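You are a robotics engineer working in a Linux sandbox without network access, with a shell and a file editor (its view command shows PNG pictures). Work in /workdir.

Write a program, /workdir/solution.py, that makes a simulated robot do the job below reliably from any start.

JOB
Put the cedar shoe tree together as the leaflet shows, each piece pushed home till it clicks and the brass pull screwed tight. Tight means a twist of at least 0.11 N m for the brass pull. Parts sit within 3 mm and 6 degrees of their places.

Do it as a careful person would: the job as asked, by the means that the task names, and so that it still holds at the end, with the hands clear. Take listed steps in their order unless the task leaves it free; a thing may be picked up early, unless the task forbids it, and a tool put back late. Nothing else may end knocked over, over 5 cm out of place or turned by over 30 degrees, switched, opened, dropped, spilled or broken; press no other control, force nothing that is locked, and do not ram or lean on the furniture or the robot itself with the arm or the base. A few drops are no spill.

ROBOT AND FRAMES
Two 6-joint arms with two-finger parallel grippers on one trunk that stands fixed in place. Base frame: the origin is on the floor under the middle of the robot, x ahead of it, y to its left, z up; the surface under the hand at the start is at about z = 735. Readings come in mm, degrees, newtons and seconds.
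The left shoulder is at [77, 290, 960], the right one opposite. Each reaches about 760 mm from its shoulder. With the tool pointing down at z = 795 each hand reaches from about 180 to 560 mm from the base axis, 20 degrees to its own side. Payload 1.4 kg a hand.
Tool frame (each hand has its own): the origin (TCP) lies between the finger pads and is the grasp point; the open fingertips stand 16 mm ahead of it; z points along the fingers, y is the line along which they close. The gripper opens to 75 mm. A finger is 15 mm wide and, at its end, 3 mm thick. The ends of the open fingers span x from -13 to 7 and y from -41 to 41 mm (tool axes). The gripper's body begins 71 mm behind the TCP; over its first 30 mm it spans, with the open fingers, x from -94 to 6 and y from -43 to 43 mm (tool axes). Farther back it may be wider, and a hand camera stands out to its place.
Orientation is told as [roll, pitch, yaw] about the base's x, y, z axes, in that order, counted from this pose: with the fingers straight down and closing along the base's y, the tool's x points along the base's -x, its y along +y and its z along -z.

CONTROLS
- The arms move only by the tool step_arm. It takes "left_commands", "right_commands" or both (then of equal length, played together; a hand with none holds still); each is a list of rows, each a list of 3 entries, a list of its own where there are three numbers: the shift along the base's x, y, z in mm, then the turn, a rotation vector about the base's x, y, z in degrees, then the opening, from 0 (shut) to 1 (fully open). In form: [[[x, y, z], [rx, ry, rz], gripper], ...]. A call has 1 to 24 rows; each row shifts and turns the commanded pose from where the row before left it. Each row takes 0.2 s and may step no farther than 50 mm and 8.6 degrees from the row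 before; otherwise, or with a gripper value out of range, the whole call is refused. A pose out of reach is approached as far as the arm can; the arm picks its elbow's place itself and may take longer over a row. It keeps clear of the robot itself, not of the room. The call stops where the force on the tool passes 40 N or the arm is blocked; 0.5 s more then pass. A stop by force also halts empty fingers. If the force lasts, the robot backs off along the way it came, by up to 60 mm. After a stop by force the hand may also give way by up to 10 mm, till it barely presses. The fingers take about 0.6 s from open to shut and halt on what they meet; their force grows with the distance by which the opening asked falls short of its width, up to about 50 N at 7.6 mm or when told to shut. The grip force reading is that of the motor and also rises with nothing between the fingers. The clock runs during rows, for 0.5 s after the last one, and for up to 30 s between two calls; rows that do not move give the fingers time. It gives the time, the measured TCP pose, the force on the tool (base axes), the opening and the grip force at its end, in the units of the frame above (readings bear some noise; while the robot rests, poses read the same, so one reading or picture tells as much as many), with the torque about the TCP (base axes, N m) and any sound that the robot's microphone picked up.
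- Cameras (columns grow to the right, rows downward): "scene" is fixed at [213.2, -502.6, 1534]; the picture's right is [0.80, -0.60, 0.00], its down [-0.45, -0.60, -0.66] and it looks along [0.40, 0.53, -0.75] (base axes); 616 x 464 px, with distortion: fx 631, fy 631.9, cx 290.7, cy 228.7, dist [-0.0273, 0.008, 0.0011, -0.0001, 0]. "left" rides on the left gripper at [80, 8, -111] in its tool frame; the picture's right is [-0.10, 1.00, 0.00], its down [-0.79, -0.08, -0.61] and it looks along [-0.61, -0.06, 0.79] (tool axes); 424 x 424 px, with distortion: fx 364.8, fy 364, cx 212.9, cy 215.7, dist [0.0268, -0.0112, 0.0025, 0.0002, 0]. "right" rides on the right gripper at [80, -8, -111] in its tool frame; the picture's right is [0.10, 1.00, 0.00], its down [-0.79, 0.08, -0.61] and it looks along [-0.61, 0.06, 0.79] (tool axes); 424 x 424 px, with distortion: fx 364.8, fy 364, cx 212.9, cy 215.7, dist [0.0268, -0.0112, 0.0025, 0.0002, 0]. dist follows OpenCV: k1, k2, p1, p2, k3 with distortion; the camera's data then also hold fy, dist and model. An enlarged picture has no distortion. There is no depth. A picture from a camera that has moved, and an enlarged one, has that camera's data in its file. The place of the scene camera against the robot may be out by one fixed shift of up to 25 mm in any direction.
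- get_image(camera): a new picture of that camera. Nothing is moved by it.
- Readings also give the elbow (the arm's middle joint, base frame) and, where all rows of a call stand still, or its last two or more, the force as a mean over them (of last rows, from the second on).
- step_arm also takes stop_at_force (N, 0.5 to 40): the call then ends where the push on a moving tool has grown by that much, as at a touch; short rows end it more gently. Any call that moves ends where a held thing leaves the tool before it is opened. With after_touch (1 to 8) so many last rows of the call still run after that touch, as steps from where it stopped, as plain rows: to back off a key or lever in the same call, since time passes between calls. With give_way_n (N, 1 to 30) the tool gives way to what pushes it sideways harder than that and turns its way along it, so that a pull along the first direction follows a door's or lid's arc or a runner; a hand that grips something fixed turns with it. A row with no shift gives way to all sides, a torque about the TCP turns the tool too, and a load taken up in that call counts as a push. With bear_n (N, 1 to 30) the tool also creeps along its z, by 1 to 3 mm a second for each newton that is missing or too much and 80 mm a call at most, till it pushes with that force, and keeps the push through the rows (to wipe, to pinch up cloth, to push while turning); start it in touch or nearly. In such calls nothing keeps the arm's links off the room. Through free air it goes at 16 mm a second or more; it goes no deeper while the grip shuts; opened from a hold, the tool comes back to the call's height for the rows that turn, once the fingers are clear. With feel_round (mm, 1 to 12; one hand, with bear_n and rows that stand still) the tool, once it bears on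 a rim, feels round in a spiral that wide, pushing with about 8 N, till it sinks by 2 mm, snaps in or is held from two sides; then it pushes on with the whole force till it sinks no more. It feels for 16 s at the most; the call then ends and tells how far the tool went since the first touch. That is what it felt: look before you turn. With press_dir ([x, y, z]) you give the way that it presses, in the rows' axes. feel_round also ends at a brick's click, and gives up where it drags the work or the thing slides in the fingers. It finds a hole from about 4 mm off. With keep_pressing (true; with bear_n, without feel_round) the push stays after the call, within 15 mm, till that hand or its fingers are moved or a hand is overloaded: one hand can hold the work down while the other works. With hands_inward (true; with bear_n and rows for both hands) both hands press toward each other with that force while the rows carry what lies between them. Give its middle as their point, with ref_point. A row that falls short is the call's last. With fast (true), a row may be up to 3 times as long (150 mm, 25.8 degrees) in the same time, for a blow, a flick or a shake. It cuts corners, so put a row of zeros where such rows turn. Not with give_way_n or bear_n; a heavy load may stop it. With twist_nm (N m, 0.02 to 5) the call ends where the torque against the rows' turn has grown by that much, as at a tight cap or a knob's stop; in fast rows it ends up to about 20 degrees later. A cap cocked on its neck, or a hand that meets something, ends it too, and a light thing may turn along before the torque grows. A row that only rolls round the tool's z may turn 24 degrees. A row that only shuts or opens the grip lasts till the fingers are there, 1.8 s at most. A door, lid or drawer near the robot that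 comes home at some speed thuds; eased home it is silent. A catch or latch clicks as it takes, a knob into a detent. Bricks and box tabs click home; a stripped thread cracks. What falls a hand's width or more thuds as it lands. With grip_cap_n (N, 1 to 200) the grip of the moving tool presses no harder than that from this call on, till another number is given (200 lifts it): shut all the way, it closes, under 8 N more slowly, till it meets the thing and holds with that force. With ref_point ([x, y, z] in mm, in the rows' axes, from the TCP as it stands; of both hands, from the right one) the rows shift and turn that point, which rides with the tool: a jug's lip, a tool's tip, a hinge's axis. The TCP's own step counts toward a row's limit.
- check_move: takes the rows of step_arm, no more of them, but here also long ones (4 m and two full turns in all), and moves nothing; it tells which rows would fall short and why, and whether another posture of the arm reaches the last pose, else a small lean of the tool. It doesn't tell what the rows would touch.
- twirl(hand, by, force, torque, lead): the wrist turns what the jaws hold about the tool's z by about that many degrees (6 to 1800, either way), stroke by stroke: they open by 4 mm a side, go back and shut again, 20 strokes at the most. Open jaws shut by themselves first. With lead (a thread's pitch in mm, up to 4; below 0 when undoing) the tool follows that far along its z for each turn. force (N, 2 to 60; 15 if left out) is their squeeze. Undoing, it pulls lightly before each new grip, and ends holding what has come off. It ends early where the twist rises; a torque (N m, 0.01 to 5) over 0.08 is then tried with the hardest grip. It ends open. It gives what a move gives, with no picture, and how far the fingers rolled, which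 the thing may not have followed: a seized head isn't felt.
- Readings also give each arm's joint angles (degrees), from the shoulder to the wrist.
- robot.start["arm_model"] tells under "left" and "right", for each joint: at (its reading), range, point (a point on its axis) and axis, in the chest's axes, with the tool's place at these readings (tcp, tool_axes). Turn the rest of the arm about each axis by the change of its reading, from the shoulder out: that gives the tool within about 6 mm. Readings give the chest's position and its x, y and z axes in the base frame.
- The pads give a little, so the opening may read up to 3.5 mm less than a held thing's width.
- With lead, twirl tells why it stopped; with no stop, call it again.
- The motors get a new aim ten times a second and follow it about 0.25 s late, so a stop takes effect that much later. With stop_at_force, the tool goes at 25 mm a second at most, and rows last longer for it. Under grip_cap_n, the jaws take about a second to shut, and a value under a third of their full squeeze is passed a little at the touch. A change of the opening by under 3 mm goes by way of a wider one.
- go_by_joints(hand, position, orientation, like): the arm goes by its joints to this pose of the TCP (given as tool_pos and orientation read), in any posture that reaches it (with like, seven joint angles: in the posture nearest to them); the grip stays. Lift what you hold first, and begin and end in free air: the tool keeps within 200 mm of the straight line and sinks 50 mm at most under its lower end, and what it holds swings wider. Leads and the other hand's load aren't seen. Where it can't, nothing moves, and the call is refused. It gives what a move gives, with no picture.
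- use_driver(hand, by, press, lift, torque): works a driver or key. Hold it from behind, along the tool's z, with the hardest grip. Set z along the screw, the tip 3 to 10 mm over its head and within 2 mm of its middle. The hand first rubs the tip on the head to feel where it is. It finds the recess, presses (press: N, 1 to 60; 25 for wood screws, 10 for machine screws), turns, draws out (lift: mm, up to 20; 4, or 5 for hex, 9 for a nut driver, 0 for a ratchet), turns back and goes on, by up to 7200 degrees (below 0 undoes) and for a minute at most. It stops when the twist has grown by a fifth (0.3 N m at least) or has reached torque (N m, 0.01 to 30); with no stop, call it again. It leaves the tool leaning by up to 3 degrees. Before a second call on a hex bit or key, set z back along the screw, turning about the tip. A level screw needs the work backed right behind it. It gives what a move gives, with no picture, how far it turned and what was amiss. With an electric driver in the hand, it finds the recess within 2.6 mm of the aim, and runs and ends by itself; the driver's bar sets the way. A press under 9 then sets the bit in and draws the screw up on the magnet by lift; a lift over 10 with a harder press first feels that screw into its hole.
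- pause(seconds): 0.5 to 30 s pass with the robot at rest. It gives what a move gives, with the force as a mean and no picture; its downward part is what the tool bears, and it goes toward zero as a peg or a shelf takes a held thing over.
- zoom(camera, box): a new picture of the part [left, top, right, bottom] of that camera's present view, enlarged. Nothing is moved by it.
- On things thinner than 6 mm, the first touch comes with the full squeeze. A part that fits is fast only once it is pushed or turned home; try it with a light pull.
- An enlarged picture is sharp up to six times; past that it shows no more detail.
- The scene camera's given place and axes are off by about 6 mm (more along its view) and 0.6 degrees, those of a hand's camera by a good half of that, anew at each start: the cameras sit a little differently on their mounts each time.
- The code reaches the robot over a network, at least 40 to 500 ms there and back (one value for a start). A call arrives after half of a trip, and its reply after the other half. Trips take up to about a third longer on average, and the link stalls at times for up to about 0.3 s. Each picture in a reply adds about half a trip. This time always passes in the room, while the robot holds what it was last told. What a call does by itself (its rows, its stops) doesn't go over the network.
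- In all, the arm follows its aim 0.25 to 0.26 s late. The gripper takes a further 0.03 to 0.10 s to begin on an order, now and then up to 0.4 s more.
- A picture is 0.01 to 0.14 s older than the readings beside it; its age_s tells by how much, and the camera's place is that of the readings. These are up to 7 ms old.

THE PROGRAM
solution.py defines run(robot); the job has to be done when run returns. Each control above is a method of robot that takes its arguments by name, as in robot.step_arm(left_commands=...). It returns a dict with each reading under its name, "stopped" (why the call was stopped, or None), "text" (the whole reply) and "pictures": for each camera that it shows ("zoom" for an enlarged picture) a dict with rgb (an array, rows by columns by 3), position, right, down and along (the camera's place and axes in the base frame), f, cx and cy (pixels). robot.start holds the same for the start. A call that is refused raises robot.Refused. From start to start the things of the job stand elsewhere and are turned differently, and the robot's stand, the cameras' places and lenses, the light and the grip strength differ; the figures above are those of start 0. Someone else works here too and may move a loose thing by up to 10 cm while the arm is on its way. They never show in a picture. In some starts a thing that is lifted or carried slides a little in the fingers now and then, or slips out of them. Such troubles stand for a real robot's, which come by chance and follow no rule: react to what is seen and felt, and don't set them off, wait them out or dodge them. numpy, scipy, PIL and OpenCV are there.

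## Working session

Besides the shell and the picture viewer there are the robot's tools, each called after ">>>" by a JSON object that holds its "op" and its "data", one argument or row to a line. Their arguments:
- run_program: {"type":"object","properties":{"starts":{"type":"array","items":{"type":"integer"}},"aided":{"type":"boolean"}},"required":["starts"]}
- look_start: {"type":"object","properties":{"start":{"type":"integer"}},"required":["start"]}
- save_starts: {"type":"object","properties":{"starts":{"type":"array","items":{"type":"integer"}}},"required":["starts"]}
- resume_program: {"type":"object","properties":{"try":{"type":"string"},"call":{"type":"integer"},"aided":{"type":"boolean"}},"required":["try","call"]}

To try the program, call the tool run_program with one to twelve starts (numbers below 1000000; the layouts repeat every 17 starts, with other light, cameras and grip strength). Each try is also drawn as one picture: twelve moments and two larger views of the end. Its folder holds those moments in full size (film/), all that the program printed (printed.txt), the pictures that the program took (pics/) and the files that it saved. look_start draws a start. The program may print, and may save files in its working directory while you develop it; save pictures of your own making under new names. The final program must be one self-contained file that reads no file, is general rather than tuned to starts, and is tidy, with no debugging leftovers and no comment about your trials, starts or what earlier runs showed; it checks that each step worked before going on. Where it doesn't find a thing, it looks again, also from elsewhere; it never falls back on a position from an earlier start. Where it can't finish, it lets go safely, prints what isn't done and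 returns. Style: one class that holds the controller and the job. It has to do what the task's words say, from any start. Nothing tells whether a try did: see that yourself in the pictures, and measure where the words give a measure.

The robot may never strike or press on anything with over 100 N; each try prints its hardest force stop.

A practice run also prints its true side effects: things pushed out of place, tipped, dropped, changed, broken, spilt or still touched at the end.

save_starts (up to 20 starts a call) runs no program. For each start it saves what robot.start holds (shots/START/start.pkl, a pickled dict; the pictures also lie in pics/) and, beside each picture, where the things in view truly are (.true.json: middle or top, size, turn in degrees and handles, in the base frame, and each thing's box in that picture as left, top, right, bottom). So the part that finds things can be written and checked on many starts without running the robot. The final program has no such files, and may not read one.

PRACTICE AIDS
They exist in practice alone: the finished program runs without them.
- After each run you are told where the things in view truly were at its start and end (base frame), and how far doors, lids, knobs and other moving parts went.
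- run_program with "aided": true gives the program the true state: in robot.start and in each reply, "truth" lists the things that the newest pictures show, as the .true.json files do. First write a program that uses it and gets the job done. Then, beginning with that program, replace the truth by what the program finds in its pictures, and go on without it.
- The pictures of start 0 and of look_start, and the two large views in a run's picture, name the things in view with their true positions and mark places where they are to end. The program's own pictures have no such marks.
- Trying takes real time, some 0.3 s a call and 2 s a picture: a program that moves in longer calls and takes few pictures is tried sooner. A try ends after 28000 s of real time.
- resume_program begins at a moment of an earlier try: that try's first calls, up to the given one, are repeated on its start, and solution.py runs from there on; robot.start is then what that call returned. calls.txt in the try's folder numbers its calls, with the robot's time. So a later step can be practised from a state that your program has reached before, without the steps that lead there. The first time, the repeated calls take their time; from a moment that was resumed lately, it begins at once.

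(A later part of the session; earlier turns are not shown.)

```bash
cd /workdir; cat src/shapes.txt | cut -c1-200; cat src/03_core.py
```

```text
TOE_CORNERS = """
0,23.7,0 0,-15,0 0,26.1,31.1 0,25.7,36.4 0,-15,51.9 0,10.5,52 15.8,3.2,52.2 30.9,35,0 26.4,1.1,49.2
42.6,37.8,0 35.2,36.3,13.4 44.2,36.6,18.6 35.5,35.8,19.6 46.6,38.3,12.5 55.7,38.1,0 57.7,37.4,12.5
56.5,35,18 59.9,-15,33.5 69.8,35.1,0 70.9,34.3,12.3 70.6,30.9,17.8 82.5,30.5,0 84.1,29.2,12.3
84.5,24.3,19.1 93.9,24.7,0 102.4,19.3,0 96.3,22.9,12.7 102.7,-15,18.5 97,17.5,19.5 95.4,-15,22
96.6,3.7,25.9 109.5,13.6,0 113.5,3.9,0 114.7,-5.6,0 107.1,-15,0 114.7,-7.8,5.2 106.7,-15,10.5
111,-11.3,11.7 113,10.2,12.9 105.7,16.4,14.3 106.2,-15,14.7 111.7,-10,16.1 114.3,5.1,18.3
107.4,11,19.2 112.6,-6,19.3 112.9,-0.8,20.6 106.7,2.1,22.9 117.9,-2.2,5.1 117.7,4.3,7.5
115.8,-5.4,16 117.5,-0.5,16.6"""
WING_CORNERS = """
0,-35.2,0 0,-16,0 0,-35.7,18.8 0,-34.3,30.1 0,-32.4,34.4 0,-16,48.6 12.5,-37.6,0 11.5,-16,45.7
23.5,-39.5,0 20.9,-39.4,13.4 18.1,-38.2,21 19.9,-35.3,29 23.3,-16,42.4 33,-40.7,0 30.4,-40.9,12.2
28,-39.8,18.9 29.2,-36.1,25.8 41.4,-40.7,0 39.5,-41.2,11.5 38.6,-39.9,17.3 38.8,-36,22.9 48.5,-40,0
49.1,-40,10.6 49.1,-38.4,15.8 48.9,-34.9,20.5 49.5,-16,34.6 56.4,-38.3,0 59.3,-37.4,9.8
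59.1,-36,14.5 67.5,-35,0 69.6,-34.1,9.2 68.8,-33.4,13.5 68.9,-30.1,18.2 78.8,-30.7,0 79,-30.6,8.4
77.9,-30.2,12.7 78,-26.6,18 88.3,-26.1,0 93.7,-23,6.8 87.1,-26.9,7.5 86.5,-26.5,12.5
94.3,-22.3,12.7 93.3,-20.7,16.9 86.1,-23.4,17.7 90.7,-16,21.8 95.9,-21.8,0 100.6,-18.7,0
104.4,-16,0 104.2,-16,9.4 100.2,-18.6,11.9 103.6,-16,14 99.1,-18.4,15.6 101.4,-16,16.7
96.7,-16,19.5"""
HEEL_CORNERS = """
-57.3,6.8,0 -58.3,0,0 -57.1,-7.1,0 -57.8,8.7,8 -58.9,1.6,8 -58.6,-6.1,8 -55.9,-10.8,8 -55.1,12.3,28
-57.7,6.2,28 -58.6,0.4,28 -58,-4.8,28 -56,-10.1,28 -55.8,6.3,39 -57.3,0,39 -55.5,-7.1,39
-49.9,17.3,0 -54.4,12.6,0 -53.6,-13.3,0 -48.3,-18.3,0 -46.9,20.1,8 -52.5,15.8,8 -52.8,-15.2,8
-46.3,-20.2,8 -45,21.3,17 -49.5,18.7,17 -53.6,14.9,17 -53.9,-14.3,17 -49,-18.7,17 -50.1,17.4,28
-51.3,-16.1,28 -49.5,15.9,39 -53.9,11.7,39 -52.1,-13.1,39 -49.2,-16.1,39 -45.5,16.4,50
-50.4,12.2,50 -53.3,7.1,50 -54.7,-0.1,50 -53.1,-7.5,50 -49.4,-12.8,50 -45,-16.3,50 -42.6,21.9,0
-42.1,-21.6,0 -35.5,-23.6,0 -38.2,23.9,8 -36.4,-24.1,8 -39.3,23.6,17 -44.7,-21.3,17 -39.5,-23.4,17
-36.4,24,28 -43.9,21.5,28 -43.8,-21.2,28 -35.1,-23.9,28 -36.1,22.8,39 -43.7,19.7,39 -45,-18.7,39
-37.6,-21.9,39 -40.1,19.2,50 -40.3,-18.6,50 -34.2,24.3,0 -25.9,-25.1,0 -27.2,26,8 -25.5,-25.7,8
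-31.1,25.7,17 -30.6,-25.4,17 -27.2,25.4,28 -25,-25.3,28 -26.6,24,39 -26.1,-23.9,39 -33,21,50
-34.2,-20.3,50 -25.3,-21.6,50 -25,25.4,0 -18.8,26.5,17 -17,-26.7,17 -15.5,25.5,28 -23.8,22.1,50
-13.6,25.3,0 -13.6,-25.8,0 -14.3,26.2,8 -13.6,-26.5,8 -13.5,-25.9,28 -11.8,22.3,50 -13.5,-22.3,50
0,23.8,0 0,-26,0 0,24.4,8 0,-26.6,8 0,24.7,17 0,-26.9,17 0,24,28 0,-26.2,28 0,-24.7,39 0,21.4,50
0,-22.6,50"""


class ShoeTreeJob:
    """The controller (sensing, seeing, moving) and the steps of the job."""

    def __init__(self, robot):
        self.robot = robot
        self.left, self.right = self.arms = [self.make_arm("left", 0), self.make_arm("right", 12)]
        along_x = frame(turn=(0, 90, 0))
        tube = [turned([(-53.5, 2.8), (-51.3, 4.5), (51.3, 4.5), (53.5, 2.8)], along_x)]
        pull = [turned([(12, 7.7), (16, 12.3), (24.3, 12.3), (27.3, 8.5), (28.7, 3)]),
                turned([(0, 7.7), (12, 7.7)])]
        stud = turned([(50, 3), (60.5, 3), (62, 1.8)], frame((-22, 0, 0)))
        self.things = []
        self.toe = self.make_thing("toe block", [carved(TOE_CORNERS)], TOE_GRIP)
        self.toe.holes = [turned([(-0.2, 4.8), (0, 4.8)], frame((0, y, z + 0.6)) @ along_x, "hole")
                          for _, y, z in TUBE_SEATS]
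        self.wing = self.make_thing("side wing", [carved(WING_CORNERS)], WING_GRIP)
        self.heel = self.make_thing("heel block", [carved(HEEL_CORNERS), stud], HEEL_GRIP)
        self.tubes = [self.make_thing(name, tube, TUBE_GRIP, 18.0, 3, range(-180, 0, 6))
                      for name in ("first tube", "second tube")]
        self.pull = self.make_thing("brass pull", pull, SCREW_GRIP, 0.0, 5, [0])
        self.beds = {}
        arm_spread = [1.5, 2, 2, 2.5, 2.5, 2.5, 4, 3, 5, 0.3, 0.3, 0.3]
        self.cov = np.diag(np.r_[arm_spread, arm_spread, np.zeros(6 * len(self.things))] ** 2)
        self.clicks = self.fitted = 0
        self.sense(robot.start)
        for arm in self.arms:
            arm.command, arm.opening = arm.read, min(1.0, arm.gap / FULL_GAP)
            arm.camera = inverse(arm.read) @ camera_pose(robot.start["pictures"][arm.name])

    def make_arm(self, name, slot):
        start = self.robot.start
        model = start["arm_model"][name]
        chest = np.eye(4)
        chest[:3, :3], chest[:3, 3] = np.transpose(start["chest axes"]), start["chest position"]
        axes = np.array(model["axis"])[JOINTS] @ chest[:3, :3].T
        tool = Rotation.from_matrix(chest[:3, :3] @ np.transpose(model["tool_axes"]))
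        return Record(name=name, slot=slot, zero=np.array(model["at"])[JOINTS],
                      limits=np.array(model["range"])[JOINTS],
                      axes=axes / np.linalg.norm(axes, axis=1)[:, None],
                      points=apply(chest, np.array(model["point"])[JOINTS]),
                      zero_pose=frame(apply(chest, model["tcp"]), tool.as_rotvec(degrees=True)),
                      offsets=np.zeros(6), mount=np.zeros(6), sag=np.zeros(6), way=np.zeros(6),
                      q=None, table_colour=None, calibrated=False)

    def make_thing(self, name, pieces, grip, level=0.0, spin=None, yaws=range(0, 360, 12)):
        """level: height of its frame when lying; spin: the turn that its outline doesn't show."""
        thing = Record(name=name, pieces=pieces, grip=grip, level=level, spin=spin, yaws=yaws,
                       pose=None, origin=None, last=None, holder=None, askew=False, seen=None, holes=[],
                       slot=24 + 6 * len(self.things), middle=pieces[0].points.mean(0))
        self.things.append(thing)
        return thing

    # ---- What is known: readings and the filter

    def sense(self, reply):
        """Takes in a reply's readings."""
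        for arm in self.arms:
            turn = Rotation.from_euler("xyz", reply[arm.name + "_orientation"], degrees=True)
            pose = frame(reply[arm.name + "_tool_pos"], turn.as_rotvec(degrees=True)) @ DOWN
            self.note_pose(arm, pose, np.array(reply[arm.name + "_joint angles"])[JOINTS])
            arm.gap, arm.twist = reply[arm.name + "_finger_gap"], reply[arm.name + "_ft_torque"][2]
        self.clicks += "snap" in reply["text"] or "click" in reply["text"]
        return reply

    def note_pose(self, arm, pose, angles):
        """Notes a tool's pose as read. The joint offsets grow less sure as the arm moves."""
        q = joints_for(arm, pose, angles, -5.0)[0]
        if arm.q is not None:
            moved, index = np.abs(q - arm.q), arm.slot + np.arange(6)
            self.cov[index, index] += (0.002 * moved + 0.0008 * moved.mean()
                                       + 0.01 * np.minimum(moved, 1.0))
        arm.read, arm.q = pose, q

    def tool(self, arm, change=None):
        """The true pose of an arm's tool."""
        extra = 0 if change is None else change[arm.slot:arm.slot + 6]
        return forward(arm, arm.q + arm.offsets + extra)[0]

    def where(self, thing, change=None):
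        """The true pose of a thing in the base frame."""
        pose = thing.pose if change is None else nudged(thing.pose, change[thing.slot:][:6])
        return self.tool(thing.holder, change) @ pose if thing.holder else pose

    def camera(self, view, change=None):
        arm = view.arm
        mount = arm.mount + (0 if change is None else change[arm.slot + 6:arm.slot + 12])
        return self.tool(arm, change) @ shifted(arm.camera, mount[:3]) @ frame(turn=mount[3:])

    def seen_from(self, view, thing, change=None):
        """A thing's pose in the camera's frame; None stands for the camera's own gripper."""
        pose = self.where(thing, change) if thing else self.tool(view.arm, change)
        return inverse(self.camera(view, change)) @ pose

    def sensitivity(self, view, thing, change):
        """How that pose changes with the filter's state."""
        slots = set(range(view.arm.slot, view.arm.slot + 12))
        if thing:
            slots |= set(range(thing.slot, thing.slot + 6))
            if thing.holder:
                slots |= set(range(thing.holder.slot, thing.holder.slot + 6))
        pose, jacobian = self.seen_from(view, thing, change), np.zeros((6, len(change)))
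        for slot in slots:
            probe = change.copy()
            probe[slot] += 0.01
            jacobian[:, slot] = twist(pose, self.seen_from(view, thing, probe)) / 0.01
        return pose, jacobian

    def absorb(self, view, thing, fit):
        """Updates the filter with a fitted outline."""
        change = np.zeros(len(self.cov))
        for _ in range(3):
            pose, jacobian = self.sensitivity(view, thing, change)
            spread = jacobian @ self.cov @ jacobian.T + 0.12 ** 2 * np.eye(6)
            gain = self.cov @ jacobian.T @ np.linalg.inv(np.eye(6) + fit.weight @ spread)
            change = gain @ (fit.pull - fit.weight @ (twist(fit.pose, pose) - jacobian @ change))
        self.cov -= gain @ fit.weight @ jacobian @ self.cov
        self.cov = (self.cov + self.cov.T) / 2
        for arm in self.arms:
            arm.offsets = arm.offsets + change[arm.slot:arm.slot + 6]
            arm.mount = arm.mount + change[arm.slot + 6:arm.slot + 12]
        for other in self.things:
            if other.pose is not None:
                other.pose = nudged(other.pose, change[other.slot:other.slot + 6])

    def doubt(self, thing, shift, turn, afresh=False):
        """Allows that a thing has moved: along the table, or between the fingers."""
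        block = slice(thing.slot, thing.slot + 6)
        if afresh:
            self.cov[block, :] = self.cov[:, block] = 0
        if thing.holder:
            to_thing = np.kron(np.eye(2), thing.pose[:3, :3].T)
            to_thing[:3, 3:] = np.radians(np.cross(thing.pose[:3, :3].T, thing.pose[:3, 3])) * -1
            spread = to_thing * [shift, shift / 3, shift, turn / 2, turn, turn / 2]
        else:
            rise, tilt = thing.askew * np.minimum([shift, turn], 5.0)
            spread = np.diag([shift, shift, rise, tilt, tilt, turn])
        if thing.spin:
            spread[thing.spin] = 0
        self.cov[block, block] += spread @ spread.T

    def lay(self, thing, pose, shift=3.0, turn=3.0):
        """Notes that a thing lies on the table at about this pose."""
        yaw = heading(pose) if len(thing.yaws) > 1 else 0.0
        thing.holder, thing.pose = None, on_table(pose[0, 3], pose[1, 3], yaw, thing.level)
        self.doubt(thing, shift, turn, afresh=True)

    def forget(self, thing):
        """Notes that a thing has to be found anew, and where it was last."""
        if thing.pose is not None:
            thing.last = apply(self.where(thing), thing.middle)[:2]
        thing.holder = thing.pose = None

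    # ---- Seeing

    def picture(self, arm):
        picture = self.robot.get_image(camera=arm.name)["pictures"][arm.name]
        self.note_pose(arm, camera_pose(picture) @ inverse(arm.camera), arm.q)
        rgb = picture["rgb"].astype(np.float32)
        view = Record(arm=arm, size=np.array(rgb.shape[1::-1]),
                      focal=np.array([picture["f"], picture.get("fy", picture["f"])]),
                      centre=np.array([picture["cx"], picture["cy"]]))
        lens = np.c_[np.r_[np.diag(view.focal), [[0, 0]]], np.r_[view.centre, 1]]
        grid = cv2.initUndistortRectifyMap(lens, np.array(picture.get("dist", np.zeros(5))), None,
                                           lens, rgb.shape[1::-1], cv2.CV_32FC1)
        rgb = cv2.remap(rgb, *grid, cv2.INTER_CUBIC, borderMode=cv2.BORDER_REPLICATE).clip(0)
        if arm.table_colour is None:
            arm.table_colour = np.median(rgb[20:170, 60:-60].reshape(-1, 3), axis=0) + 6
        colour_maps(view, rgb, arm.table_colour)
        view.grippers = {hand.name: gripper_pieces(hand.gap) for hand in self.arms}
        return view

    def solids(self, view, apart_from):
        """All that may hide a thing, as (piece, pose in the camera's frame)."""
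        back, found = inverse(self.camera(view)), []
        for thing in self.things:
            if thing is not apart_from and thing.pose is not None:
                found += [(part, back @ self.where(thing)) for part in thing.pieces + thing.holes]
        for hand in self.arms:
            if apart_from or hand is not view.arm:
                pose = back @ self.tool(hand)
                found += [(part, pose) for part in view.grippers[hand.name]]
        return found

    def measure(self, view, pieces, pose, reach, others):
        """Edge offsets (mm) along the visible outline, and how a change of pose moves them."""
        rows, whole = [], 0
        for part in pieces:
            scale = max(apply(pose, part.points)[:, 2].mean(), 60) / view.focal[0]
            points, normals = outline(view, part, pose, max(2.0, 1.2 / scale))
            pixels = project(view, points)
            whole += len(points)
            keep = ((pixels > 5) & (pixels < view.size - 6)).all(1)
            siblings = [solid(other, pose, 0.3) for other in pieces if other is not part]
            keep[keep] = ~covered(points[keep], part.material, others + siblings)
            if not keep.any():
                continue
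            points, normals, pixels = points[keep], normals[keep], pixels[keep]
            offsets, found = find_edges(view, pixels, normals, part.material,
                                        np.ceil(max(1.5, reach / scale)))
            column, row = (pixels + 2.5 * normals).round().astype(int).T
            scales = points[:, 2] / view.focal[0]
            outward = np.c_[normals, -(normals * points[:, :2]).sum(1) / points[:, 2]]
            outward = outward @ pose[:3, :3]
            lever = np.radians(np.cross(apply(inverse(pose), points), outward))
            sector = np.floor(np.arctan2(normals[:, 1], normals[:, 0]) * 4 / np.pi)
            offsets = offsets * scales + glancing_rim(part, points @ pose[:3, :3], outward)
            table = np.c_[outward, lever, scales, offsets, found, sector]
            rows.append(table[found | ~view.murky[row, column]])
        rows = np.vstack(rows) if rows else np.zeros((0, 10))
        return rows[:, :7], rows[:, 7], rows[:, 8] > 0, rows[:, 9], whole

    def fit(self, view, thing, pieces, start, spread, reach):
        """Fits an outline from a guessed pose; quality is the share of it that lies on edges."""
        others = [solid(part, pose, MARGINS[part.material])
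                  for part, pose in self.solids(view, thing)]
        prior = np.zeros((7, 7))
        prior[:6, :6], prior[6, 6] = np.linalg.inv(spread + 0.12 ** 2 * np.eye(6)), 1 / 0.3 ** 2
        state, reaches = np.zeros(7), [reach]
        while reaches[-1] > 0.8:
            reaches.append(reaches[-1] * 0.75)
        for reach in reaches + reaches[-1:] * 2:
            pose = nudged(start, state[:6])
            slopes, offsets, found, sectors, whole = self.measure(view, pieces, pose, reach, others)
            if found.sum() < 12:
                return Record(quality=0.0, shown=len(found) / max(whole, 1), count=len(found))
            pixel = slopes[:, 6]
            error = offsets - pixel * state[6]
            noise = np.hypot(np.hypot(0.25, 0.5 * pixel), 0.4 * reach)
            weights = found / noise ** 2 / (1 + (2 * error / noise) ** 2)
            normal = slopes.T @ (slopes * weights[:, None])
            state += np.linalg.solve(normal + prior, slopes.T @ (weights * error) - prior @ state)
        pull = slopes.T @ (weights * offsets)
        lump = normal[:6, 6] / (normal[6, 6] + prior[6, 6])
        close = found & (np.abs(error) < np.maximum(0.45, 0.8 * pixel))
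        _, sector, crowd = np.unique(sectors, return_inverse=True, return_counts=True)
        quality = np.average(close, weights=1 / np.maximum(crowd[sector], 4))
        strain = state @ prior @ state
        return Record(pose=pose, weight=normal[:6, :6] - np.outer(lump, normal[6, :6]),
                      pull=pull[:6] - lump * pull[6], shown=len(found) / whole, count=len(found),
                      quality=quality - 0.01 * max(0.0, strain - 20))

    def expect(self, view, thing):
        """Where a thing should show in the camera's frame, and the covariance of that."""
        pose, jacobian = self.sensitivity(view, thing, np.zeros(len(self.cov)))
        return pose, jacobian @ self.cov @ jacobian.T

    def track(self, view, thing, pieces, needed=True):
        """Looks for pieces where they are expected. True: seen; False: gone; None: unclear."""
        settled, best = self.cov, None
        for shift, turn, penalty in [(0.15, 0.15, 0.0), (4.0, 6.0, 0.06)][:1 + needed]:
            self.cov = settled.copy()
            if thing:
                self.doubt(thing, shift, turn)
            pose, spread = self.expect(view, thing)
            sigma = np.sqrt(np.abs(np.diag(spread)))
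            reach = np.clip(2 * (sigma[:3].max() + 0.8 * sigma[3:].max()), 2.0, 10.0)
            fit = self.fit(view, thing, pieces, pose, spread, reach)
            fit.cov, fit.quality = self.cov, fit.quality - penalty
            fit.hidden = fit.count < (40 if not needed else 14 if fit.shown > 0.2 else 20)
            if not best or (fit.quality > best.quality and not fit.hidden):
                best = fit
            if best.hidden or best.quality > 0.85:
                break
        if best.hidden or best.quality < (0.6 if needed else 0.8):
            self.cov = settled
            return None if best.hidden or (best.quality > 0.5 and not needed) else False
        self.cov = best.cov
        self.absorb(view, thing, best)
        return True

    def guesses(self, view, thing):
        """Poses on the table at which a thing's shape covers patches of its colour, best first."""
        material, camera = thing.pieces[0].material, self.camera(view)
        mask = cv2.morphologyEx(view.patch[material].astype(np.uint8), cv2.MORPH_CLOSE,
                                np.ones((3, 3)))
        evidence = 2 * mask.astype(np.float32) - 1
        for part, pose in self.solids(view, thing):
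            corners = apply(pose, part.points)
            if (corners[:, 2] > 12).all():
                hull = cv2.convexHull(project(view, corners).astype(np.int32))
                cv2.fillConvexPoly(evidence, hull, 0)
            elif part.material == "dark":
                evidence[view.murky] = 0

        def under(pixel, yaw):
            ray = camera[:3, :3] @ np.r_[(pixel - view.centre) / view.focal, 1]
            drop = camera[2, 3] - TABLE - thing.level - thing.middle[2]
            spot = camera[:3, 3] + ray * drop / max(-ray[2], 0.1)
            return frame(spot, (0, 0, yaw)) @ frame(-thing.middle)

        pad, found = 150, []
        padded = cv2.copyMakeBorder(evidence, pad, pad, pad, pad, cv2.BORDER_CONSTANT, value=0)
        _, _, boxes, middles = cv2.connectedComponentsWithStats((evidence > 0).astype(np.uint8))
        for (x, y, width, height, area), middle in zip(boxes[1:], middles[1:]):
            for yaw in thing.yaws if area > 60 else []:
                pose = inverse(camera) @ under(middle, yaw)
                shapes = [project(view, apply(pose, part.points)) - middle
                          for part in thing.pieces[:2] if part.material == material]
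                half = int(np.abs(np.vstack(shapes)).max()) + 5
                if half > pad or pose[2, 3] > 750:
                    continue
                stamp = np.zeros((2 * half + 1, 2 * half + 1), np.float32)
                for shape in shapes:
                    hull = cv2.convexHull((8 * (shape + half)).astype(np.int32))
                    cv2.fillConvexPoly(stamp, hull, 1, shift=3)
                if area < 0.25 * stamp.sum():
                    continue
                rim = cv2.dilate(stamp, np.ones((7, 7))) - stamp
                window = padded[y + pad - half:y + height + pad + half,
                                x + pad - half:x + width + pad + half]
                scores = cv2.matchTemplate(window, stamp / stamp.sum() - rim / rim.sum(),
                                           cv2.TM_CCORR)
                _, score, _, peak = cv2.minMaxLoc(scores)
                found.append((score, under(np.add(peak, (x, y)), yaw)))
        found.sort(key=lambda guess: -guess[0])
        chosen = []
        for score, pose in found:
            gaps = [twist(pose @ frame(thing.middle), other @ frame(thing.middle))
                    for other in chosen]
            new = all(np.hypot(*gap[:2]) > 15 or abs(gap[5]) > 15 for gap in gaps)
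            if score > 0.8 and new and pose[0, 3] < FARTHEST:
                chosen.append(pose)
        return chosen[:8]

    def slips(self, thing):
        """Poses to which a held thing may have slid down or swung round in the fingers."""
        down = -self.tool(thing.holder)[2, :3] * [1, 0, 1]
        return [frame(down * drop, (0, swing, 0)) @ thing.pose
                for drop in (0, 10, 20) for swing in (0, -15, 15, -30, 30)]

    def detect(self, view, thing):
        """Looks for a thing anywhere in this picture: on the table, or between the fingers."""
        known, settled, fits = thing.pose, self.cov.copy(), []
        for pose in self.slips(thing) if thing.holder else self.guesses(view, thing):
            thing.pose = pose
            self.doubt(thing, 6.0, 8.0, afresh=True)
            fit = self.fit(view, thing, thing.pieces, *self.expect(view, thing), 5.0)
            if fit.quality > 0.75 and (fit.count > 25 if thing.holder else fit.shown > 0.55):
                fit.guess = pose
                fits.append(fit)
        thing.pose, self.cov = known, settled
        if known is not None:
            pose, spread = self.expect(view, thing)
            for fit in fits:
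                gap = twist(pose, fit.pose)
                blend = np.eye(6) + (spread + np.eye(6)) @ fit.weight
                fit.strain = gap @ fit.weight @ np.linalg.solve(blend, gap)
            likely = [fit for fit in fits if fit.strain < 25]
            if likely:
                self.absorb(view, thing, min(likely, key=lambda fit: fit.strain - 50 * fit.quality))
                return True
        if fits:
            best = max(fits, key=lambda fit: fit.quality)
            thing.pose = best.guess
            self.doubt(thing, 8.0 if thing.holder else 50.0, 15.0, afresh=True)
            self.absorb(view, thing, best)
        return bool(fits)
```

```bash
cd /workdir; cat src/04_move.py; cat src/05_job.py
```

```text
    def look(self, arm, *wanted):
        """Takes a picture and follows all parts in it. True if the wanted ones are seen."""
        view = self.picture(arm)
        if not arm.calibrated and arm.gap > FULL_GAP - 2:
            arm.calibrated = bool(self.track(view, None, view.grippers[arm.name][:4]))
        for thing in sorted(self.things, key=lambda thing: thing.holder is not arm):
            needed = among(thing, wanted)
            seen = False if thing.pose is None else self.track(view, thing, thing.pieces, needed)
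            if seen is None and thing.holes and inverse(self.seen_from(view, thing))[0, 3] < -60:
                seen = self.track(view, thing, thing.holes, needed)
            if seen is False and (needed or (thing.pose is not None and not thing.holder)):
                seen = self.detect(view, thing)
            if seen and thing.level > 10 and not thing.holder:
                self.beds[thing.name] = apply(thing.pose, BED)
            thing.seen = seen
        return all(thing.seen for thing in wanted)

    def see(self, arm, *wanted):
        """Makes sure, with a second picture if need be, that these things are in sight."""
        if not (self.look(arm, *wanted) or self.look(arm, *wanted)):
            missing = next(thing for thing in wanted if not thing.seen)
            raise Trouble(f"the {missing.name} is not where it should be")

    # ---- Moving

    def drive(self, arm, path, **options):
        """Sends an arm through commanded poses. Gives the reason if it was stopped."""
        rows = []
        for pose in path:
            start, step = arm.command, stride(arm.command, pose)
            count = 1 + int(max(np.linalg.norm(step[:3]) / 49, np.linalg.norm(step[3:]) / 8.4))
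            for share in np.arange(1, count + 1) / count:
                step = stride(arm.command, between(start, pose, share))
                shift, turn = step[:3].round(1), step[3:].round(2)
                rows.append([shift.tolist(), turn.tolist(), arm.opening])
                spot = arm.command[:3, 3] + shift
                arm.command = frame(turn=turn) @ arm.command
                arm.command[:3, 3] = spot
        for first in range(0, len(rows), 24):
            commands = {arm.name + "_commands": rows[first:first + 24]}
            stopped = self.sense(self.robot.step_arm(**commands, **options))["stopped"]
            if stopped:
                arm.command = arm.read
                return stopped
        return None

    def commands(self, arm, poses, loads=None):
        """Commands that take the tool through true poses, allowing for friction and for loads."""
        q, path = arm.q + arm.offsets, []
        for index, pose in enumerate(poses):
            before, q = q, joints_for(arm, pose, q)[0]
            arm.way = np.clip((q - before) / 0.04, -1, 1)
            arm.aim = q - arm.offsets + arm.sag + FRICTION * arm.way
            if loads is not None:
                force, point = loads[index]
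                wrench = np.r_[np.degrees(force), np.cross(point - pose[:3, 3], force)] / 1000
                arm.aim = arm.aim + np.degrees(forward(arm, q)[1].T @ wrench / STIFFNESS)
            path.append(forward(arm, arm.aim)[0])
        return path

    def move(self, arm, *goals, speed=40.0, corrections=0, free=True):
        """Moves in straight lines through true poses; speed is in mm a row."""
        start = before = self.tool(arm)
        poses = []
        for goal in goals:
            step = stride(start, goal)
            length = max(np.linalg.norm(step[:3]), 6 * np.linalg.norm(step[3:]))
            if length < 0.01:
                continue
            shares = list(np.linspace(0, 1, 2 + int(length / speed))[1:])
            poses += [between(start, goal, share) for share in shares]
            before, start = poses[-2] if len(poses) > 1 else start, goal
        if np.linalg.norm(stride(before, goals[-1])[:3]) > 12:
            poses.insert(-1, between(before, goals[-1], 0.75))
        path = self.commands(arm, poses or [start])
        stopped = self.drive(arm, path + path[-1:] * 2)
        if stopped:
            raise Trouble(stopped)
        miss = stride(self.tool(arm), goals[-1])
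        if free and np.linalg.norm(miss[:3]) < 12:
            lag = np.clip(arm.aim - arm.q - FRICTION * arm.way, -2.5, 2.5)
            arm.sag = arm.sag + 0.5 * np.abs(arm.way) * (lag - arm.sag)
        if corrections and (np.linalg.norm(miss[:3]) > 1.0 or np.linalg.norm(miss[3:]) > 0.5):
            return self.move(arm, goals[-1], corrections=corrections - 1)
        return np.linalg.norm(miss[:3])

    def travel(self, arm, goal, height=100.0, **options):
        """Moves to a pose with the tool this high over the table, turning as the wrist allows."""
        start, level = self.tool(arm), TABLE + height
        if np.linalg.norm(stride(start, goal)[:2]) < 25 and np.abs(stride(start, goal)[3:]).max() < 30:
            return self.move(arm, goal, **options)
        first, last = [shifted(pose, (0, 0, max(0.0, level - pose[2, 3]))) for pose in (start, goal)]
        q_first, q_last = joints_for(arm, first, arm.q)[0], self.posture(arm, last)[0]
        route = []
        for share in np.linspace(0, 1, 2 + int(np.abs(q_last - q_first).max() / 30)):
            pose = forward(arm, q_first + share * (q_last - q_first))[0]
            pose[:3, 3] = between(first, last, share)[:3, 3]
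            route.append(pose)
        return self.move(arm, *route[:-1], last, goal, **options)

    def set_gap(self, arm, gap, rows=1, **options):
        arm.opening = float(np.clip(gap / FULL_GAP, 0, 1))
        self.drive(arm, [arm.command] * rows, **options)

    def posture(self, arm, pose, margin=0.0):
        """The joint angles for a pose, with the elbow up, and by how much they miss it."""
        toward = pose[:2, 3] - arm.points[0, :2]
        bearing = np.degrees(np.arctan2(toward[1], toward[0]))
        roll = (heading(pose @ DOWN) - bearing + 180) % 360 - 180
        signs = np.sign([arm.axes[0, 2], -arm.axes[5] @ arm.zero_pose[:3, 2]])
        seed = np.array([signs[0] * bearing, 40, 110, 30, 90, signs[1] * np.clip(roll, -100, 100)])
        return joints_for(arm, pose, seed, margin)

    def reachable(self, arm, pose):
        """Whether the arm reaches a pose with room to spare, clear of the robot's shelf."""
        hand = apply(pose, HAND)
        if ((hand[:, 0] < SHELF[0]) & (hand[:, 2] < SHELF[1])).any():
            return False
        return self.posture(arm, pose, np.array([6, 6, 22, 6, 6, 6]))[1] < 0.5

    # ---- Finding and handling parts

    def lookout(self, arm, spot, height=340.0):
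        """A pose from which the arm's camera sees a spot on the table above the fingertips."""
        toward = np.subtract(spot, arm.points[0, :2])
        bearing = np.degrees(np.arctan2(toward[1], toward[0]))
        back = max(np.linalg.norm(toward) - 190, 130)
        lean = np.degrees(np.arctan2(back, height)) - 24
        over = frame((*spot, TABLE + height), (0, 0, bearing))
        return over @ frame((-back, 0, 0), (0, -lean, 0)) @ DOWN @ frame((-80, 0, 111))

    def park(self, arm):
        goal = hand_pose((300, np.sign(arm.points[0, 1]) * 300, TABLE + 190), 0, 5)
        if np.linalg.norm(stride(self.tool(arm), goal)) > 30:
            self.travel(arm, goal, height=170)

    def survey(self, wanted, strict=True):
        """Looks over the table, from one place after another, till these things are found."""
        lost = [thing.last for thing in wanted if thing.pose is None and thing.last is not None]
        for name, spot in [("left" if y > 0 else "right", (x, y)) for x, y in lost] + LOOKOUTS:
            arm, other = self.arms if name == "left" else self.arms[::-1]
            found = all(thing.pose is not None for thing in wanted)
            if (found and arm.calibrated) or any(thing.holder is arm for thing in self.things):
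                continue
            if abs(other.read[1, 3]) < 200:
                self.park(other)
            arm.opening = 1.0
            self.travel(arm, self.lookout(arm, spot), height=170)
            self.look(arm, *wanted)
        for thing in wanted:
            if strict and thing.pose is None:
                raise Trouble(f"the {thing.name} is not to be found")

    def plan_grasp(self, arm, thing, grip):
        """The reachable grasp nearest to the wanted one, or None: a turn of the thing's frame,
        the tool's pose in the thing's frame, and that pose squared up in the turned frame."""
        options = [(lean, roll, yaw, turn) for lean in grip.leans for yaw in grip.yaws
                   for roll in range(-grip.roll, grip.roll + 1, 4) for turn in grip.turns]
        options.sort(key=lambda o: abs(o[0] - grip.leans[0]) + 1.5 * abs(o[1])
                     + abs(o[2] - grip.yaws[0]) + abs(o[3] - grip.turns[0]) / 12)
        floor = TABLE + 0.5 - self.where(thing)[2, 3]
        tip = (*grip.tip[:2], max(grip.tip[2], floor))
        for lean, roll, yaw, turn in options:
            turn, grasp = frame(turn=(0, 0, turn)), hand_pose(tip, yaw, lean, roll)
            pose = self.where(thing) @ turn @ grasp
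            if self.reachable(arm, pose) and self.reachable(arm, pose @ frame(HOVER)):
                return Record(turn=turn, pose=turn @ grasp,
                              square=hand_pose(tip, grip.yaws[0], lean))
        return None

    def close_in(self, arm, thing, grip):
        """Finds a thing and brings the open fingers round it, following it if it is moved."""
        for _ in range(5):
            if thing.pose is None:
                self.survey([thing])
            other = self.left if arm is self.right else self.right
            if not any(part.holder is other for part in self.things):
                self.park(other)
            grasp, planned = self.plan_grasp(arm, thing, grip), self.where(thing)
            if grasp is None:
                self.forget(thing)
                raise Trouble(f"the {thing.name} is out of reach")
            arm.opening = 1.0
            for back in HOVER, (0, 0, -grip.clearance):
                self.travel(arm, self.where(thing) @ grasp.pose @ frame(back))
                if not self.look(arm, thing):
                    self.forget(thing)
                    break
                moved = twist(planned, self.where(thing))
                if np.linalg.norm(moved[:3]) > 30 or abs(moved[5]) > 10:
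                    break
            else:
                arm.opening = grip.gap / FULL_GAP
                goal = self.where(thing) @ grasp.pose
                self.move(arm, goal @ frame((0, 0, 5 - grip.clearance)))
                self.move(arm, goal, speed=15, corrections=2)
                return grasp
        raise Trouble(f"the {thing.name} could not be kept in sight")

    def pick(self, arm, thing, grip=None):
        """Grips a thing and sees how it sits in the fingers."""
        grip = grip or thing.grip
        grasp = self.close_in(arm, thing, grip)
        lying = self.where(thing)
        thing.origin = lying @ grasp.turn
        self.set_gap(arm, 0, grip_cap_n=grip.force)
        if abs(arm.gap - grip.width) < 5:
            miss = twist(lying @ grasp.turn @ grasp.square, self.tool(arm)) * [1, 0, 1, 0, 1, 0]
            thing.holder, thing.pose = arm, inverse(nudged(grasp.square, miss))
            self.doubt(thing, 1.0, 1.5, afresh=True)
            if self.look(arm, thing) or self.look(arm, thing):
                return
        self.lay(thing, lying, 10.0, 10.0)
        self.withdraw(arm, grip.gap)
        raise Trouble(f"the {thing.name} could not be gripped")

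    def bring(self, thing, pose, **options):
        """Moves a held thing straight to a pose."""
        self.move(thing.holder, pose @ inverse(thing.pose), **options)

    def safe_level(self, thing, route):
        """The height at which a thing passes over all that stands along these poses."""
        points, corners = self.obstacles(thing), np.vstack([part.points for part in thing.pieces])
        low, high, level = corners.min(0), corners.max(0), TABLE + 12
        for start, end in zip(route, route[1:]):
            for share in np.linspace(0, 1, 20):
                spots = apply(inverse(between(start, end, share)), points)[:, :2]
                under = ((spots > low[:2] - (10, 20)) & (spots < high[:2] + (10, 20))).all(1)
                level = max(level, points[under, 2].max(initial=0) + 25)
        return level - low[2]

    def carry(self, thing, pose):
        """Carries a held thing to above a pose, as low as the way allows and keeping to the
        robot's side of the table; then sees whether it has slid in the fingers."""
        start = self.where(thing)
        corner = between(start, pose, 0.5)
        if pose[0, 3] < start[0, 3]:
            corner[:2, 3] = pose[0, 3], start[1, 3]
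        route = start, corner, pose
        level = max(self.safe_level(thing, route), start[2, 3], pose[2, 3] + 10)
        route = [shifted(stop, (0, 0, level - stop[2, 3])) @ inverse(thing.pose) for stop in route]
        self.move(thing.holder, *route, speed=30)
        self.see(thing.holder, thing)

    def put_down(self, thing, pose):
        arm = thing.holder
        self.carry(thing, pose)
        self.bring(thing, shifted(pose, (0, 0, 10)), speed=20)
        self.see(arm, thing)
        self.bring(thing, shifted(pose, (0, 0, -2)), speed=5, free=False)
        self.lay(thing, self.where(thing))
        self.withdraw(arm, arm.gap + 16)
        self.see(arm, thing)

    def withdraw(self, arm, gap):
        """Opens the fingers, draws them back along their length and opens them wide."""
        self.set_gap(arm, gap, rows=2)
        self.move(arm, self.tool(arm) @ frame((0, 0, -60)), speed=15)
        arm.opening = 1.0
        self.move(arm, self.tool(arm) @ frame((25, 0, -35)))

    # ---- Room to work

    def obstacles(self, *apart_from):
        """Points on all that is known to stand on the table."""
        points = list(self.beds.values()) + [np.full((1, 3), 1e4)]
        for thing in self.things:
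            if thing.pose is not None and not thing.holder and not among(thing, apart_from):
                for part in thing.pieces:
                    middle = part.points.mean(0)
                    points += [apply(thing.pose, middle + (part.points[::2] - middle) * share)
                               for share in (1.0, 0.6, 0.2)]
        return np.vstack(points)

    def room(self, pose, works, points):
        """How far the areas that these works need round a pose stay from the points."""
        x, y, _ = apply(inverse(pose), points).T
        return min(np.maximum(np.maximum(x0 - x, x - x1), np.maximum(y0 - y, y - y1)).min()
                   for work in works for x0, x1, y0, y1 in work.areas)

    def within_reach(self, pose, works):
        return all(self.reachable(getattr(self, name), pose @ hand_pose(tip, yaw, lean))
                   for work in works for name, tip, yaw, lean in work.poses)

    def find_site(self, thing, works, best, swings=(0,)):
        """The free place for these works nearest to the best x, y and heading, or None."""
        points, sites = self.obstacles(thing), []
        for x in range(240, 490, 8):
            for y in range(-280, int(best[1]) + 141, 20):
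                for swing in swings:
                    pose = on_table(x, y, best[2] + swing, thing.level)
                    room = self.room(pose, works, points)
                    cost = 0.2 * abs(x - best[0]) + 0.06 * abs(y - best[1]) + 0.3 * abs(swing)
                    if room > 10:
                        sites.append((cost - min(room, 25), pose))
        sites.sort(key=lambda site: site[0])
        return next((pose for _, pose in sites[:300] if self.within_reach(pose, works)), None)

    def staged(self, part, work):
        """Whether the toe lies where there is room and reach to fit this part."""
        toe = self.where(self.toe)
        return (self.room(toe, [work], self.obstacles(self.toe, part)) > 0
                and self.within_reach(toe, [work]))

    def stage(self, part, work):
        """Moves the toe, if need be, to a place for this work; best to one for all that follows."""
        if self.staged(part, work):
            return
        self.pick(self.right, self.toe)
        for works in [work, REAR_WORK], [work]:
            site = self.find_site(self.toe, works, (304, -80, -90), (0, -8, 8, -16, 16))
            if site is not None:
                return self.put_down(self.toe, site)
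        raise Trouble("there is no room to work")
```

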